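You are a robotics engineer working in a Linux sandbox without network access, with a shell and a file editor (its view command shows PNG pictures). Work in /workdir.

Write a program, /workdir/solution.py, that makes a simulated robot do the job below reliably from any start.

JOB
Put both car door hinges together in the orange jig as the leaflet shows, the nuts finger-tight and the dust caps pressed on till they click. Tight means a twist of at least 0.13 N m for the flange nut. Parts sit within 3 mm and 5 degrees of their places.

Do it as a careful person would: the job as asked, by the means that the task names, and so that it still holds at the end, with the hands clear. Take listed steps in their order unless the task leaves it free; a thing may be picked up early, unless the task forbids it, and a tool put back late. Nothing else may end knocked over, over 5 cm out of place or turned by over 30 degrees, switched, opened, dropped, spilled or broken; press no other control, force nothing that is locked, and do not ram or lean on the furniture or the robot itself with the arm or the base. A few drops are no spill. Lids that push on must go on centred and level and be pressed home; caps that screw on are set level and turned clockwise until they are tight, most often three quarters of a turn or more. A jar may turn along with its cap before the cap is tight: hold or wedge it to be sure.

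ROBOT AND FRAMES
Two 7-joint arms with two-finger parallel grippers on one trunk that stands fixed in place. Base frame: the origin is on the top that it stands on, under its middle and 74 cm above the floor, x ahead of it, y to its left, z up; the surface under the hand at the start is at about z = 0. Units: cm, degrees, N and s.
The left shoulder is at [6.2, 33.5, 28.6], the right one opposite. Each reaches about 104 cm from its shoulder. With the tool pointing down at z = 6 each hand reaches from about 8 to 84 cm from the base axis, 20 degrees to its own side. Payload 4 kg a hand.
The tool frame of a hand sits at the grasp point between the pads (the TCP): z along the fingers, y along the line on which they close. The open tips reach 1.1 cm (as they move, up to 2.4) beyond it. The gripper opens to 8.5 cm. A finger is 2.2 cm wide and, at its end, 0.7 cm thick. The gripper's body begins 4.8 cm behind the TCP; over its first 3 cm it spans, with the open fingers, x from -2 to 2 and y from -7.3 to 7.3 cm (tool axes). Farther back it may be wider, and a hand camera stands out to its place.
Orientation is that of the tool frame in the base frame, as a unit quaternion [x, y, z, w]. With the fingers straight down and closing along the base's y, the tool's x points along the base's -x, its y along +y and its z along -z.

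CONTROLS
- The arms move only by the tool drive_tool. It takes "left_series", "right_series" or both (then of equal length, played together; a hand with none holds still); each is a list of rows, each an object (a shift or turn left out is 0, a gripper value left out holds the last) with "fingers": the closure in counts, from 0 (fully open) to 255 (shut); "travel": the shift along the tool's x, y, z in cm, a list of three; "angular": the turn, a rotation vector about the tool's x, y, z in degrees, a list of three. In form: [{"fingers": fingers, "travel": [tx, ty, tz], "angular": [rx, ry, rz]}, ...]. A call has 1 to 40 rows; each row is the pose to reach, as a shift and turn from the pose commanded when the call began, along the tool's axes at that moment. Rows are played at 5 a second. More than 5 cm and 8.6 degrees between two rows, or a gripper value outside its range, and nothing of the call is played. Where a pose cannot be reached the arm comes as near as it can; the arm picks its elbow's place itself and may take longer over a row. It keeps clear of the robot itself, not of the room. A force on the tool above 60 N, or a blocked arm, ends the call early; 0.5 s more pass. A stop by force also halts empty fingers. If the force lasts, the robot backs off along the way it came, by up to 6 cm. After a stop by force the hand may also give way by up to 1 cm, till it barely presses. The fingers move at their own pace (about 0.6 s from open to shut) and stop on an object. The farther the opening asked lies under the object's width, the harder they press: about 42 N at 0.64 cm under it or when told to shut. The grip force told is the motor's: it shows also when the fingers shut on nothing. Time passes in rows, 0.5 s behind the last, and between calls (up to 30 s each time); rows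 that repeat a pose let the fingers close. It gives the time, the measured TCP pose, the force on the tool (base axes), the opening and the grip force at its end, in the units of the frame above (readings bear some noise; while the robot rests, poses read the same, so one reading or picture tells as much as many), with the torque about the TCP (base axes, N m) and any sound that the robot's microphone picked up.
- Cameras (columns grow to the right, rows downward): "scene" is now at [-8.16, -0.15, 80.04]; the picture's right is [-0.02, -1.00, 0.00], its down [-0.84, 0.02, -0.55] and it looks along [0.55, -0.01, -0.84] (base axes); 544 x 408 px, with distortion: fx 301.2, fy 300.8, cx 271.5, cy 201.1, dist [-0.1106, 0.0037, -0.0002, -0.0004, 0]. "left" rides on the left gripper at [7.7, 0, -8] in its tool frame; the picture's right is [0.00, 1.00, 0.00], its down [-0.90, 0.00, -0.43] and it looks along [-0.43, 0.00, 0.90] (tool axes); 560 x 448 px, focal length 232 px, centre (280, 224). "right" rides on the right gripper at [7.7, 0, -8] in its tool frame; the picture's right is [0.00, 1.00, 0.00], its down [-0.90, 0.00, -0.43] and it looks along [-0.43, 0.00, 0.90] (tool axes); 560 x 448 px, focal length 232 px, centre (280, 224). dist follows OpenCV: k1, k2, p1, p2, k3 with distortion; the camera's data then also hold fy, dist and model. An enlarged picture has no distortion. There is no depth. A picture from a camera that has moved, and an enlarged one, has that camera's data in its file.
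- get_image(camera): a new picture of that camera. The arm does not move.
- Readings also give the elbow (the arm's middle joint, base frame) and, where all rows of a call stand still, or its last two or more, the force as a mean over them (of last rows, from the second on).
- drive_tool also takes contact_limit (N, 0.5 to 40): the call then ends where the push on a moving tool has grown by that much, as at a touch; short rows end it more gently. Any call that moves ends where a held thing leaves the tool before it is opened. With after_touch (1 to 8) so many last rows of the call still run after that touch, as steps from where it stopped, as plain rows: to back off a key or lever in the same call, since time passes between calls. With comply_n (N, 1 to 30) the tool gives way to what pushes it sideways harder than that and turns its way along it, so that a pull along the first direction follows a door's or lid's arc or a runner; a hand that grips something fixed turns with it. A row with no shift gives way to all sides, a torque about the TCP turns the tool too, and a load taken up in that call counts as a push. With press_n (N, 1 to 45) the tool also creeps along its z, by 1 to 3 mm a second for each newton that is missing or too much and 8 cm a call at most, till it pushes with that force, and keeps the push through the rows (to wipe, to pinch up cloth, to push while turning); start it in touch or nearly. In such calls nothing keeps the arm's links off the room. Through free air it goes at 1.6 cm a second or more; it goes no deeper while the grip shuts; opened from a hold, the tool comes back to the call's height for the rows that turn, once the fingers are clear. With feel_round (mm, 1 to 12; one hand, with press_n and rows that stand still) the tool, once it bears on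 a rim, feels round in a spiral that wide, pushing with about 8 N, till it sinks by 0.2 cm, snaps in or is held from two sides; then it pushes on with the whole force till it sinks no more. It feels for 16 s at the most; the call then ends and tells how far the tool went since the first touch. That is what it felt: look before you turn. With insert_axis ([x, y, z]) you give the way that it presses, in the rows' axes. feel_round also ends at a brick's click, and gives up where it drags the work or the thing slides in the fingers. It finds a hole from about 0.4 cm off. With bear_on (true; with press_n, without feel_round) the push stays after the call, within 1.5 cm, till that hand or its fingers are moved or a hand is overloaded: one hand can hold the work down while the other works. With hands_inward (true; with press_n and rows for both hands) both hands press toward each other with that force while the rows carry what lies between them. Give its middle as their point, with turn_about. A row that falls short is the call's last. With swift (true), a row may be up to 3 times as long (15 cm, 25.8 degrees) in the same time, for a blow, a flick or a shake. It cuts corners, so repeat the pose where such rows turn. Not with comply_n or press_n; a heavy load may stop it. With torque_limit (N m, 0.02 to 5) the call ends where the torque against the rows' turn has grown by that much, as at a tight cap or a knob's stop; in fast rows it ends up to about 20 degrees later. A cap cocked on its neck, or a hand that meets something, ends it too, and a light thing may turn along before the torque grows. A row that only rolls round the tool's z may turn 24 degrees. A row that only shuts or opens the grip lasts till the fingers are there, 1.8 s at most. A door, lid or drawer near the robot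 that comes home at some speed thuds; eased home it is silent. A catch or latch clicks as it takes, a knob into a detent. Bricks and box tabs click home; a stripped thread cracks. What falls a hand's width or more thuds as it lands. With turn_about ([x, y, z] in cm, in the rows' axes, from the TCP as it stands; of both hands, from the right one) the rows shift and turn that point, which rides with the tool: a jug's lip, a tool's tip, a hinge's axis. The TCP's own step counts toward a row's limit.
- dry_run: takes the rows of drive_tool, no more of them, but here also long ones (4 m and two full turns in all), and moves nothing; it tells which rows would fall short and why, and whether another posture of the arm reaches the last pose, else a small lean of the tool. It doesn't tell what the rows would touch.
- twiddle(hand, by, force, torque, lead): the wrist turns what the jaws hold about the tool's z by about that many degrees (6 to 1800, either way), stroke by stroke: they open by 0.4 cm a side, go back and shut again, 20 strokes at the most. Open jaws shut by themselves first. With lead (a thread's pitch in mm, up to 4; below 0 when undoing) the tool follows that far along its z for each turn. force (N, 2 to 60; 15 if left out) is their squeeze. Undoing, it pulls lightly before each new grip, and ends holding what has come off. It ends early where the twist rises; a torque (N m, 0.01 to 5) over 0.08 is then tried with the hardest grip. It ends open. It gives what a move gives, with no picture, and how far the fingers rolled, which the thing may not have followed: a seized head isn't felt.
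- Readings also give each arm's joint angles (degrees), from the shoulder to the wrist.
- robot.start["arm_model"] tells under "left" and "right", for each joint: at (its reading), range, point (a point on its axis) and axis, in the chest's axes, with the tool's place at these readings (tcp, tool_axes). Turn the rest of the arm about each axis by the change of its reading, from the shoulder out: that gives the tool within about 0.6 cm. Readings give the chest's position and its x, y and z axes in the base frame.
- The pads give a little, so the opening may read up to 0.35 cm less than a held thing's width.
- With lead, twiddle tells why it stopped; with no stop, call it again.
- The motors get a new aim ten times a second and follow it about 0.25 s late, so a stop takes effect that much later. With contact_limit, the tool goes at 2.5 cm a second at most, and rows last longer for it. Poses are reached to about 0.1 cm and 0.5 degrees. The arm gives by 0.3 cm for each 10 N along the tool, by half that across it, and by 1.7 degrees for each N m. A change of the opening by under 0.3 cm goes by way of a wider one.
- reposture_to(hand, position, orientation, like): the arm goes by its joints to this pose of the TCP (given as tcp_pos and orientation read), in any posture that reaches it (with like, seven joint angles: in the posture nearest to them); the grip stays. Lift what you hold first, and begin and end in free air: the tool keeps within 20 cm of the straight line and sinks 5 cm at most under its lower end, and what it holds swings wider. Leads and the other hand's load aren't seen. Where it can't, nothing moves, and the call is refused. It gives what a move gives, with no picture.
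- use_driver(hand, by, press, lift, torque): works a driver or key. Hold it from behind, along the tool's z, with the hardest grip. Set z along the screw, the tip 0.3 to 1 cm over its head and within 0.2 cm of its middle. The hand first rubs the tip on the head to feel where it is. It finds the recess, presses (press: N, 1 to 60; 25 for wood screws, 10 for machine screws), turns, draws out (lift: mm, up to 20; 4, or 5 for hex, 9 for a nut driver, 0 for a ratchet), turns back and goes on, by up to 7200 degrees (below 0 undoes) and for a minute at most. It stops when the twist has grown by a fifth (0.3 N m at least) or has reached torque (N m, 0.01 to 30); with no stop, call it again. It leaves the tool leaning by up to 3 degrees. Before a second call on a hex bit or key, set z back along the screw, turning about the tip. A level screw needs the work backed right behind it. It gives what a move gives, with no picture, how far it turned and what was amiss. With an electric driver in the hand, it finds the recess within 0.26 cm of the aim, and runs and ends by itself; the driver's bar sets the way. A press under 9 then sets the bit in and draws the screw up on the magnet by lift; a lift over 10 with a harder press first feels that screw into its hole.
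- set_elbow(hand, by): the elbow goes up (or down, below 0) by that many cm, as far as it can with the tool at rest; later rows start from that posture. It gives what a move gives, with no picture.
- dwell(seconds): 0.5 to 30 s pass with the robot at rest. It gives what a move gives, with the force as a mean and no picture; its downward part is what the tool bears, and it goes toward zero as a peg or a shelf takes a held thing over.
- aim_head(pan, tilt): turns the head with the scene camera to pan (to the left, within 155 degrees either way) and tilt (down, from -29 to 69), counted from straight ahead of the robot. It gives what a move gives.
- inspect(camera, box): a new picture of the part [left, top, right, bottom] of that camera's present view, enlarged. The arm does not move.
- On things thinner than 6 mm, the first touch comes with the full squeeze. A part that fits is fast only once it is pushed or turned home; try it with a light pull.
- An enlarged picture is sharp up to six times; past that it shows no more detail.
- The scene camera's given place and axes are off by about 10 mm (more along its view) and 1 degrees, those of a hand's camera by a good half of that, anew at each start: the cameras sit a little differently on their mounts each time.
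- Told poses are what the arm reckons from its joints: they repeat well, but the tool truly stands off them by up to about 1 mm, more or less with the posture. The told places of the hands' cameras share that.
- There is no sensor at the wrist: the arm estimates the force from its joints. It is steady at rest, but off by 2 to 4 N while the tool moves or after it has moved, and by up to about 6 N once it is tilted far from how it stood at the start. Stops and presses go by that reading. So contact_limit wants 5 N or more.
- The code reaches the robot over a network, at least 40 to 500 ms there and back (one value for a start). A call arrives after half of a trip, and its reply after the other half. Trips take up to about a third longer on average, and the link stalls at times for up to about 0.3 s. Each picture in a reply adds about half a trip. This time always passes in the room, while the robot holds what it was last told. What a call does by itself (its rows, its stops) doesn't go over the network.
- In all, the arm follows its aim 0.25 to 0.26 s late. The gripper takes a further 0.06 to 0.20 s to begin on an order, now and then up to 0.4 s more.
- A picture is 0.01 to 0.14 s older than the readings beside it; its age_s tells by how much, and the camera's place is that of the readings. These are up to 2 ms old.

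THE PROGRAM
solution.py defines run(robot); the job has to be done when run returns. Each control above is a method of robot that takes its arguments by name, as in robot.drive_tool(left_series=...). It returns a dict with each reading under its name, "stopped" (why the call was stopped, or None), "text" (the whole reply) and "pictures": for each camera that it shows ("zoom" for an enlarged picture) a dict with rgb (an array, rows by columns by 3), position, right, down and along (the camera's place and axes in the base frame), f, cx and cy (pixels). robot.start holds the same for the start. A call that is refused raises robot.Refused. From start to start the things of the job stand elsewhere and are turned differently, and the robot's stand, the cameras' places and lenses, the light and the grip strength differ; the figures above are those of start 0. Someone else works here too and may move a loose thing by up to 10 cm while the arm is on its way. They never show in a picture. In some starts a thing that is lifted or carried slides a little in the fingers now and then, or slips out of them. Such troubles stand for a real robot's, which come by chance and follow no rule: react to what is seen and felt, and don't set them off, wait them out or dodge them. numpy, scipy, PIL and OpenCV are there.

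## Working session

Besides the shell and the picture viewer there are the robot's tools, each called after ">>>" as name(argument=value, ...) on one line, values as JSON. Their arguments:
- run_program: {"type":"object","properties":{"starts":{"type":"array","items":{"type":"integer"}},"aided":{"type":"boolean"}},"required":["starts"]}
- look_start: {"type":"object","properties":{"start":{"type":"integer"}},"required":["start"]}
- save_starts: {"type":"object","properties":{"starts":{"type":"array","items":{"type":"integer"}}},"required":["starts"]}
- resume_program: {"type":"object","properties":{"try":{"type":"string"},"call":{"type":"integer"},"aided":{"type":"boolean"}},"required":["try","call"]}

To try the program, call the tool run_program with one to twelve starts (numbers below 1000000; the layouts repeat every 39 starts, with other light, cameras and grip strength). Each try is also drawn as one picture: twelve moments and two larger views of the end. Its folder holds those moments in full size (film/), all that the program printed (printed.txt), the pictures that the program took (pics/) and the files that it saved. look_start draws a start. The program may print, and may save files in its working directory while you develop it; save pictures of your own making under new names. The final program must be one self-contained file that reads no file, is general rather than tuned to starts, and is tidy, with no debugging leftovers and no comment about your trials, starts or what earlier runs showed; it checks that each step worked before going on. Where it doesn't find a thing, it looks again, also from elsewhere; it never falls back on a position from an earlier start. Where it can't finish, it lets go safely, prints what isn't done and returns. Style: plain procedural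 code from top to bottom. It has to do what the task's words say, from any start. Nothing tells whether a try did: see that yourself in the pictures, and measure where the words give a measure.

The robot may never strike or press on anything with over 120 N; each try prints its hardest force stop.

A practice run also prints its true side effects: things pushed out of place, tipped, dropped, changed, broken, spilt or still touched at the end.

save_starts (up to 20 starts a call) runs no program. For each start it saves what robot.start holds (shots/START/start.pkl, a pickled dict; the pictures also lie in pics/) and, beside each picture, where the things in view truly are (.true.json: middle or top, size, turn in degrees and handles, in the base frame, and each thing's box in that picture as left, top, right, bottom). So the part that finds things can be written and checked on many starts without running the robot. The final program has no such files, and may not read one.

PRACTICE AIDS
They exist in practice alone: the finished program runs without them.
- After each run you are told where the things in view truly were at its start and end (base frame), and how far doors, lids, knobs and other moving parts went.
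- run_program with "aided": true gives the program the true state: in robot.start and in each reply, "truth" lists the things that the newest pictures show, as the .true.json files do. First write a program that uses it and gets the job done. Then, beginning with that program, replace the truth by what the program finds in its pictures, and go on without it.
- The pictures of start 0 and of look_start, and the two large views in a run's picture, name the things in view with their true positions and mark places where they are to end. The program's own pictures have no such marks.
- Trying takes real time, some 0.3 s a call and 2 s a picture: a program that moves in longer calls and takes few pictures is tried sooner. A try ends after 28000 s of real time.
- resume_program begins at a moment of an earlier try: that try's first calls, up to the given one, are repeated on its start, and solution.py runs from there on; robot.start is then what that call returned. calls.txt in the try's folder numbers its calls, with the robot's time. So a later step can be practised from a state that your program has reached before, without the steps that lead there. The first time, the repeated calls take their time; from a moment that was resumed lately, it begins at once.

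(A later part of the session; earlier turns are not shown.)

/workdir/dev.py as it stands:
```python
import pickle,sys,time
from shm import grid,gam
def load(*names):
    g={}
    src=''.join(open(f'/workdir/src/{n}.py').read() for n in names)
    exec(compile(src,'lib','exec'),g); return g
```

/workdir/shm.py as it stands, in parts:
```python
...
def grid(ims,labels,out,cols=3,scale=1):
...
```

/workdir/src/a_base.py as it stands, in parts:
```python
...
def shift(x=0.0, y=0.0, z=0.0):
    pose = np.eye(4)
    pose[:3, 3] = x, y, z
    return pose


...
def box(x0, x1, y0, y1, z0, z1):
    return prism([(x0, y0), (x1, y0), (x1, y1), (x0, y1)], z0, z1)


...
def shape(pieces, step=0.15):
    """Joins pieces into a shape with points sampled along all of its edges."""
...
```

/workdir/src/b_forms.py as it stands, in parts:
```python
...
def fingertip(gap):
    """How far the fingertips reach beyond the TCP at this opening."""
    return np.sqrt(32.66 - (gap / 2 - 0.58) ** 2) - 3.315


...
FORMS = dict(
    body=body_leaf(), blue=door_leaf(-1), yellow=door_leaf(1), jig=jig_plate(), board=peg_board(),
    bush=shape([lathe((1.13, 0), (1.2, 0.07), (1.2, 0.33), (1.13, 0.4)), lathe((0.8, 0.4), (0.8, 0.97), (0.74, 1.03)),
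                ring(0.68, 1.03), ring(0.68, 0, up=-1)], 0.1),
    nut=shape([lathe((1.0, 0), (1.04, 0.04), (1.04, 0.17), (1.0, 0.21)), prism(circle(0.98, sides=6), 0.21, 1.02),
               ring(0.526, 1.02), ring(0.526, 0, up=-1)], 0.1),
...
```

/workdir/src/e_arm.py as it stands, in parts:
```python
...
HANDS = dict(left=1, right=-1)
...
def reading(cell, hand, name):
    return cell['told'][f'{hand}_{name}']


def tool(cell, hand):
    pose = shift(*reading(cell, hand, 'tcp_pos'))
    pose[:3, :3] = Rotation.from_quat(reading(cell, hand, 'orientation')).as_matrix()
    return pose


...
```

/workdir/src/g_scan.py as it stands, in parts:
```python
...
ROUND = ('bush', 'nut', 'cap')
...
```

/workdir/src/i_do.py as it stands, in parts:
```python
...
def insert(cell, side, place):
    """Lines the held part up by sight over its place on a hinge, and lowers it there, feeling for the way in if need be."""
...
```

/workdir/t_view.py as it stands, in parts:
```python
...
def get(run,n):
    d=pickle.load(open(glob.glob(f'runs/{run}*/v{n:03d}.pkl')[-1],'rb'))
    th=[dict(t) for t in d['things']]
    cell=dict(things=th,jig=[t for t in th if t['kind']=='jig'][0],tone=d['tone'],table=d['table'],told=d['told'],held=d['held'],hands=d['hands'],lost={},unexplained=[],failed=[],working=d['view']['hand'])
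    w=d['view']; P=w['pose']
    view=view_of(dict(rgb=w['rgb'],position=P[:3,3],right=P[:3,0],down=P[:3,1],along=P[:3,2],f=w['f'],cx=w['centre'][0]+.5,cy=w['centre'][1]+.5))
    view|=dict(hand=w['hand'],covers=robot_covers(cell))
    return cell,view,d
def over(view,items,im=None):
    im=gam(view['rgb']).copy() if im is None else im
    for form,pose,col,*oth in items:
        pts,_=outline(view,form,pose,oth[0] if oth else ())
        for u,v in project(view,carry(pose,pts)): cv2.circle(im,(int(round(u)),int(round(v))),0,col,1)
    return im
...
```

View /tmp/m.png

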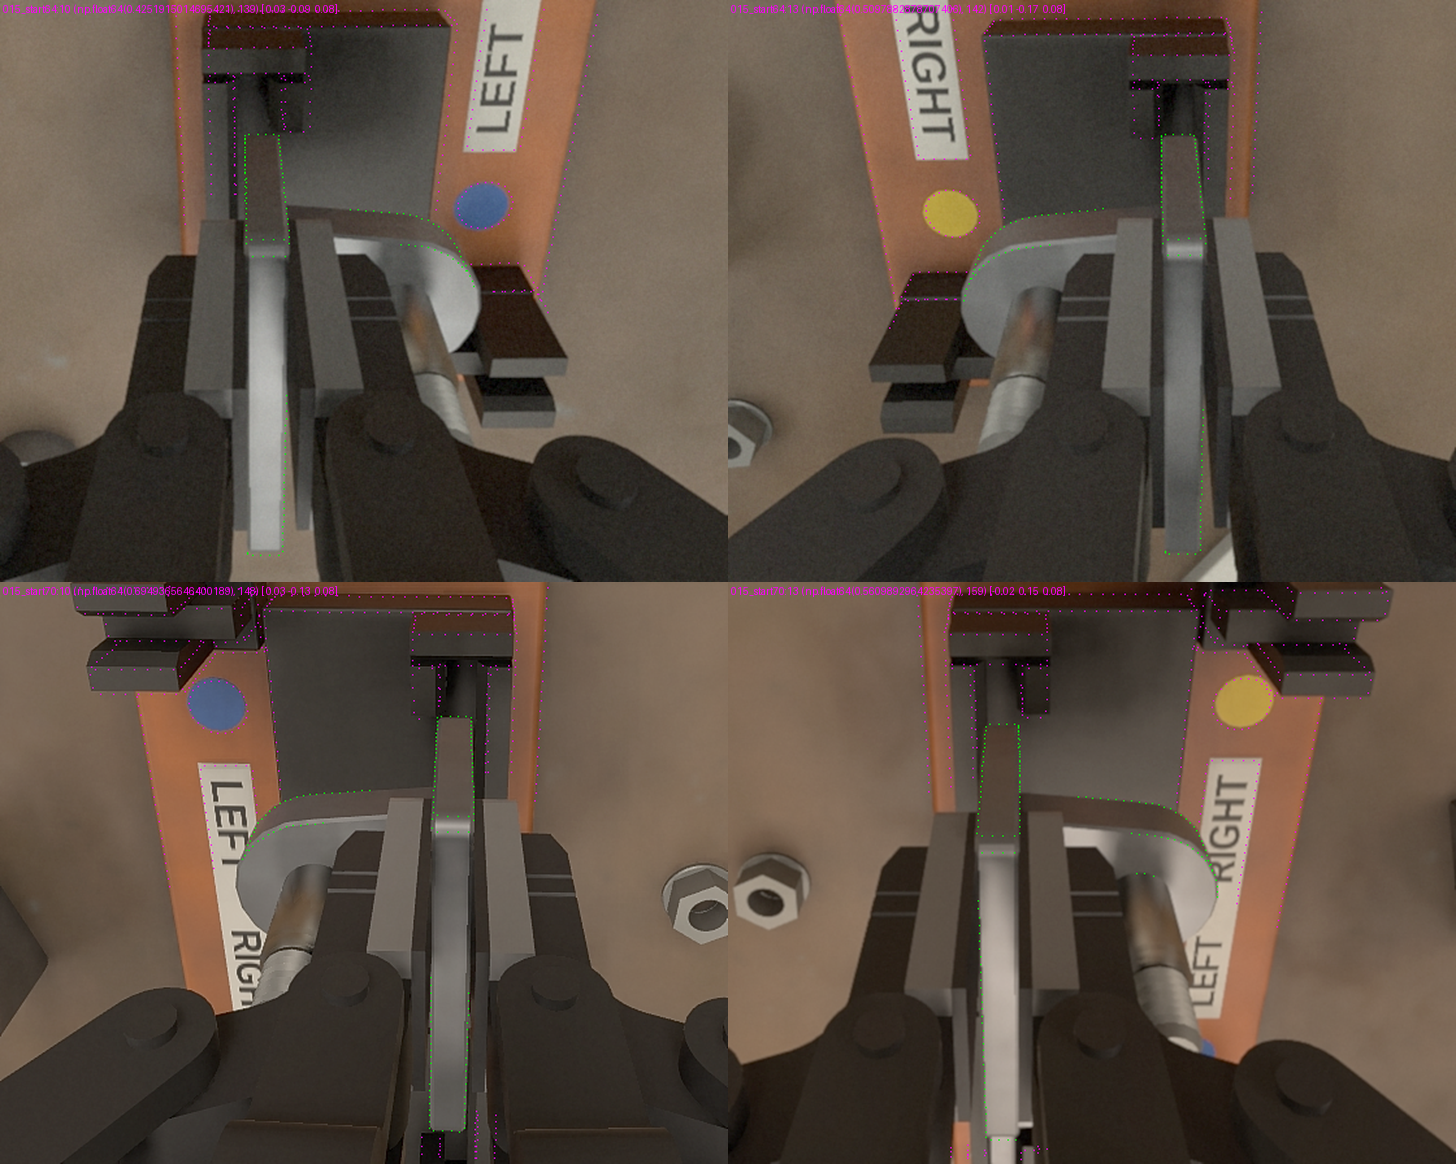

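```bash
cd /workdir && export OMP_NUM_THREADS=1 OPENBLAS_NUM_THREADS=1; cat > /tmp/h.py <<'EOF'
import sys; sys.path.insert(0,'/workdir')
from t_view import *
def fingers(y0,y1,y2,tip,L,w,w2): return shape([box(-ww,ww,s*a,s*b,tip-L,tip) for s in(-1,1) for a,b,ww in((y0,y1,w2),(y1,y2,w))],0.1)
ims=[];lab=[]
for a in sys.argv[1:]:
    run,n=a.split(':'); cell,view,d=get(run,int(n)); hand=view['hand']; T=tool(cell,hand); view['covers']=[]
    F=fingers(4.26,4.4,5.05,1.08,3.75,1.1,1.1)
    ims.append(over(view,[(F,T@shift(y=0.1*HANDS[hand]),(0,255,0))])); lab.append(a+d['caller']+str(reading(cell,hand,'finger_gap')))
grid(ims,lab,'/tmp/m.png',2,1.4)
EOF
python3 /tmp/h.py 015_start70:0 015_start70:4 015_start70:9 015_start70:17
```

```text
(no output)
```

View /tmp/m.png

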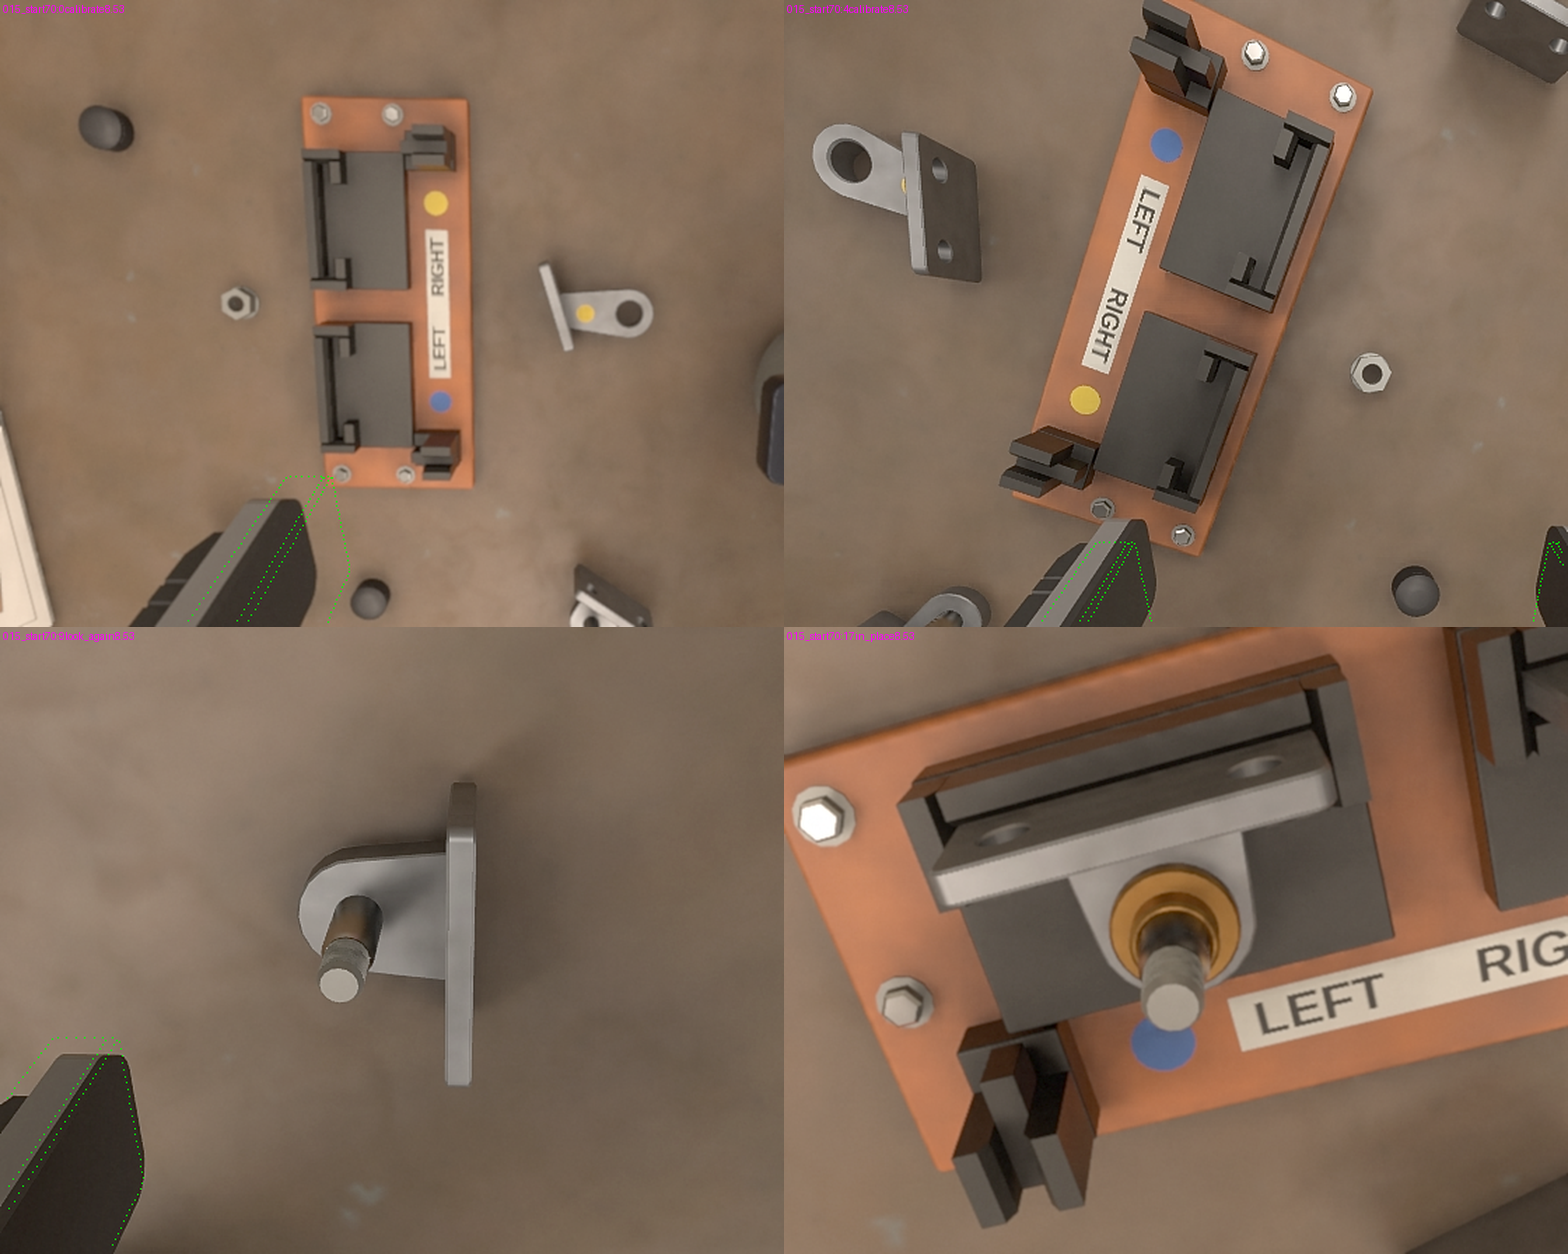

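```bash
cd /workdir && export OMP_NUM_THREADS=1 OPENBLAS_NUM_THREADS=1; cat > /tmp/i.py <<'EOF'
import sys; sys.path.insert(0,'/workdir')
from t_view import *
import re
def fingers(gap,e,p,b,t,L,w2,w=1.1):
    tip=fingertip(gap)+t; y=gap/2+e
    return shape([box(-ww,ww,s*a,s*c,tip-L,tip) for s in(-1,1) for a,c,ww in((y,y+p,w2),(y+p,y+b,w))],0.1)
V=[]
for run in ('015_start64','015_start70'):
    for m in re.finditer(r'VIEW (\d+) call (\d+) insert',open(f'runs/{run}/log.txt').read()):
        cell,view,d=get(run,int(m[1])); job=cell['held']; hand=job['hand']; T=tool(cell,hand)
        if job['part']['kind'] not in ROUND: continue
        view['covers']=[(FORMS[job['part']['kind']],T@shift(0,0.1*HANDS[hand],0.1)@job['hold'],0.0)]
        V.append([view,T,reading(cell,hand,'finger_gap'),np.array([0,0.1*HANDS[hand],0.05]),f"{run[-2:]} {hand} {m[1]} {job['part']['kind']}"])
p=np.array([0.0,0.1,0.75,-0.1,3.75,1.1])
ims=[]
for v in V[1::3]:
    ims.append(over(v[0],[(fingers(v[2],*p),v[1]@shift(*v[3]),(0,255,0))]))
grid(ims,[v[4]+str(v[2]) for v in V[1::3]],'/tmp/m.png',3,1)
EOF
python3 /tmp/i.py
```

```text
(no output)
```

View /tmp/m.png

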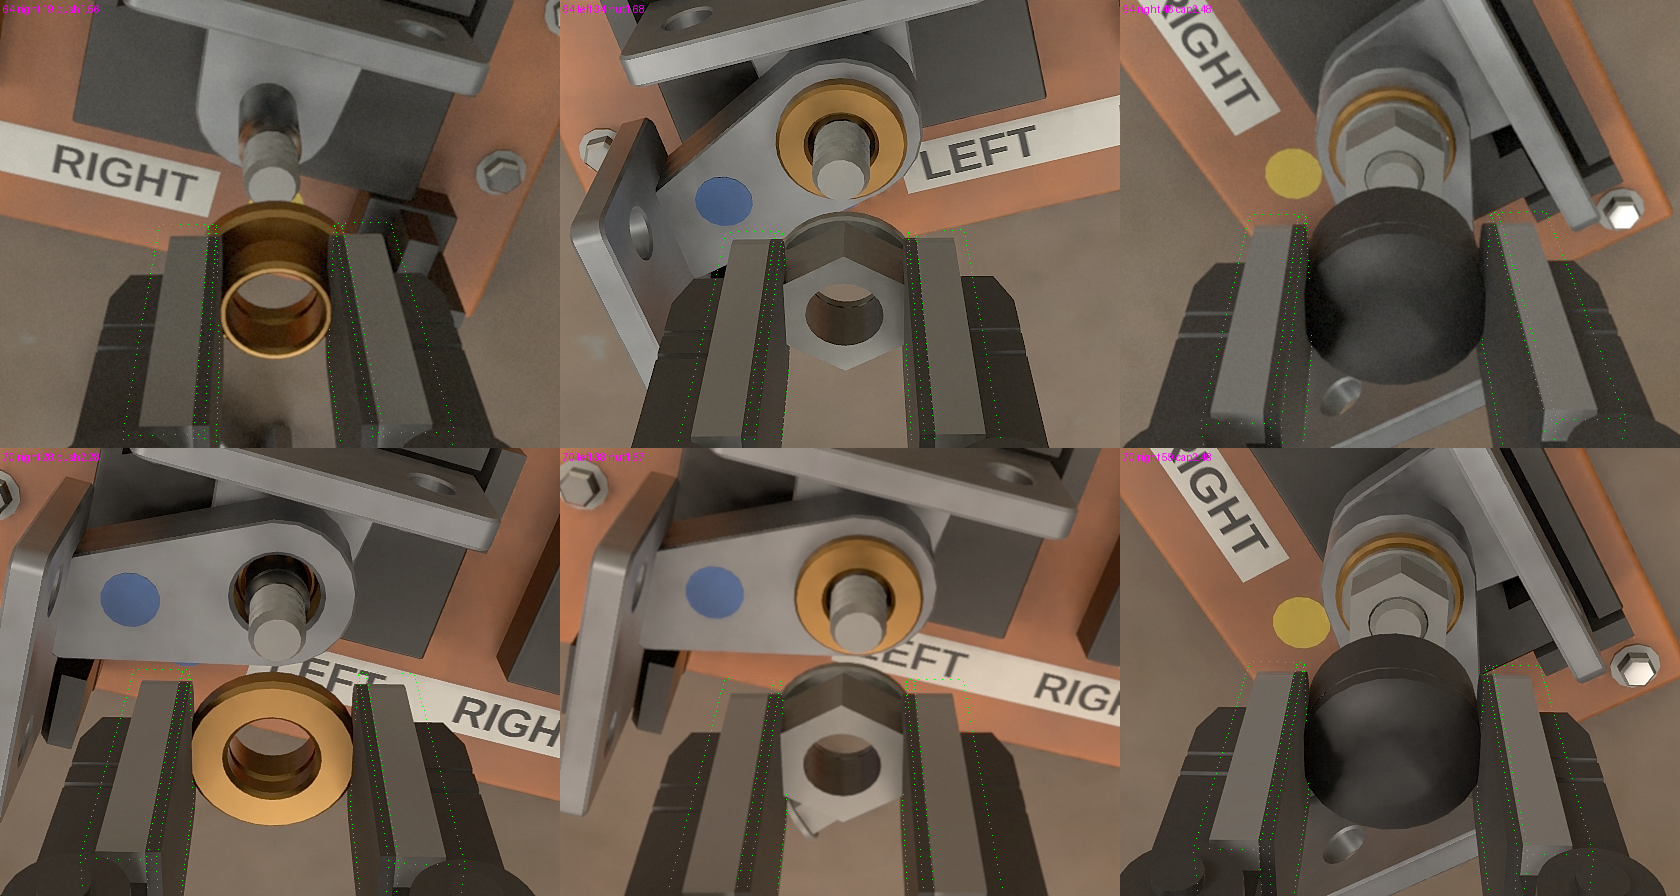

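```bash
cd /workdir && grep -h twidd runs/015_start*/log.txt | sed 's/J \[[^]]*\]//; s/\(left\|right\) joints allow a turn[^]]*\]//' | cut -c1-420; grep -h "STOP" runs/0*/log.txt runs/0*/printed.txt 2>/dev/null | sed 's/.*STOP //; s/stopped in row [0-9]* ([a-z]* hand)//; s/\(left\|right\) joints allow.*//' | cut -c1-150 | sort | uniq -c | sort -rn | head -20
```

```text
 471 372.3 twidd l 0 {'by': 1800, 'force': 15, 'torque': 0.2, 'lead': 1.5} [28.81, 0.0, 8.8] F [-0.0, 0.0, 0.0] g 2.6   fingers rolled: 980.0 | strokes: 6
 586 443.5 twidd l 0 {'by': 1800, 'force': 15, 'torque': 0.2, 'lead': 1.5} [28.79, 0.0, 8.49] F [0.0, -0.0, 0.0] g 2.6   fingers rolled: 900.0 | strokes: 6
 655 480.3 twidd l 0 {'by': 1800, 'force': 15, 'torque': 0.2, 'lead': 1.5} [28.88, 0.03, 8.31] F [1.0, 0.0, 0.0] g 2.6  STOP the twist at the wrist rose to the torque asked for fingers rolled: 271.0 | strokes: 4
 811 595.8 twidd r 0 {'by': 1800, 'force': 15, 'torque': 0.2, 'lead': 1.5} [28.87, -9.99, 8.96] F [1.0, 1.0, 1.0] g 2.6   fingers rolled: 860.0 | strokes: 6
 922 666.4 twidd r 0 {'by': 1800, 'force': 15, 'torque': 0.2, 'lead': 1.5} [28.92, -10.05, 8.61] F [1.0, 1.0, 1.0] g 2.6   fingers rolled: 900.0 | strokes: 6
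1005 715.4 twidd r 0 {'by': 1800, 'force': 15, 'torque': 0.2, 'lead': 1.5} [28.82, -9.97, 8.49] F [0.0, 1.0, 1.0] g 2.6  STOP the twist at the wrist rose to the torque asked for fingers rolled: 399.0 | strokes: 5
 584 478.5 twidd l 0 {'by': 1800, 'force': 15, 'torque': 0.2, 'lead': 1.5} [28.8, -0.0, 8.87] F [1.0, -0.0, 1.0] g 2.58   fingers rolled: 1010.0 | strokes: 6
 692 549.6 twidd l 0 {'by': 1800, 'force': 15, 'torque': 0.2, 'lead': 1.5} [28.8, 0.11, 8.53] F [-1.0, -0.0, 1.0] g 2.58   fingers rolled: 900.0 | strokes: 6
 751 586.6 twidd l 0 {'by': 1800, 'force': 15, 'torque': 0.2, 'lead': 1.5} [28.82, 0.01, 8.34] F [-1.0, 0.0, 1.0] g 2.58  STOP the twist at the wrist rose to the torque asked for fingers rolled: 245.0 | strokes: 4
1115 870.4 twidd l 0 {'by': 1800, 'force': 15, 'torque': 0.2, 'lead': 1.5} [28.83, -9.98, 8.79] F [0.0, -0.0, 0.0] g 2.58   fingers rolled: 1010.0 | strokes: 7
1226 940.0 twidd l 0 {'by': 1800, 'force': 15, 'torque': 0.2, 'lead': 1.5} [28.81, -10.04, 8.53] F [-2.0, 1.0, 0.0] g 2.58   fingers rolled: 890.0 | strokes: 6
1305 977.0 twidd l 0 {'by': 1800, 'force': 15, 'torque': 0.2, 'lead': 1.5} [28.79, -9.92, 8.47] F [0.0, 1.0, 0.0] g 2.58  STOP the twist at the wrist rose to the torque asked for fingers rolled: 270.0 | strokes: 4
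      5 : the force on the tool changed by as much as was asked; the commanded pose now lies on the row's line, as far along as the tool got 
      2 : the held thing left the tool; the commanded pose is now the measured one 
      2 : it sank and bears again, or is held from two sides; the commanded pose is now the measured one 
      1 the twist at the wrist rose to the torque asked for fingers rolled: 399.0 | strokes: 5
      1 the twist at the wrist rose to the torque asked for fingers rolled: 271.0 | strokes: 4
      1 the twist at the wrist rose to the torque asked for fingers rolled: 270.0 | strokes: 4
      1 the twist at the wrist rose to the torque asked for fingers rolled: 245.0 | strokes: 4
```

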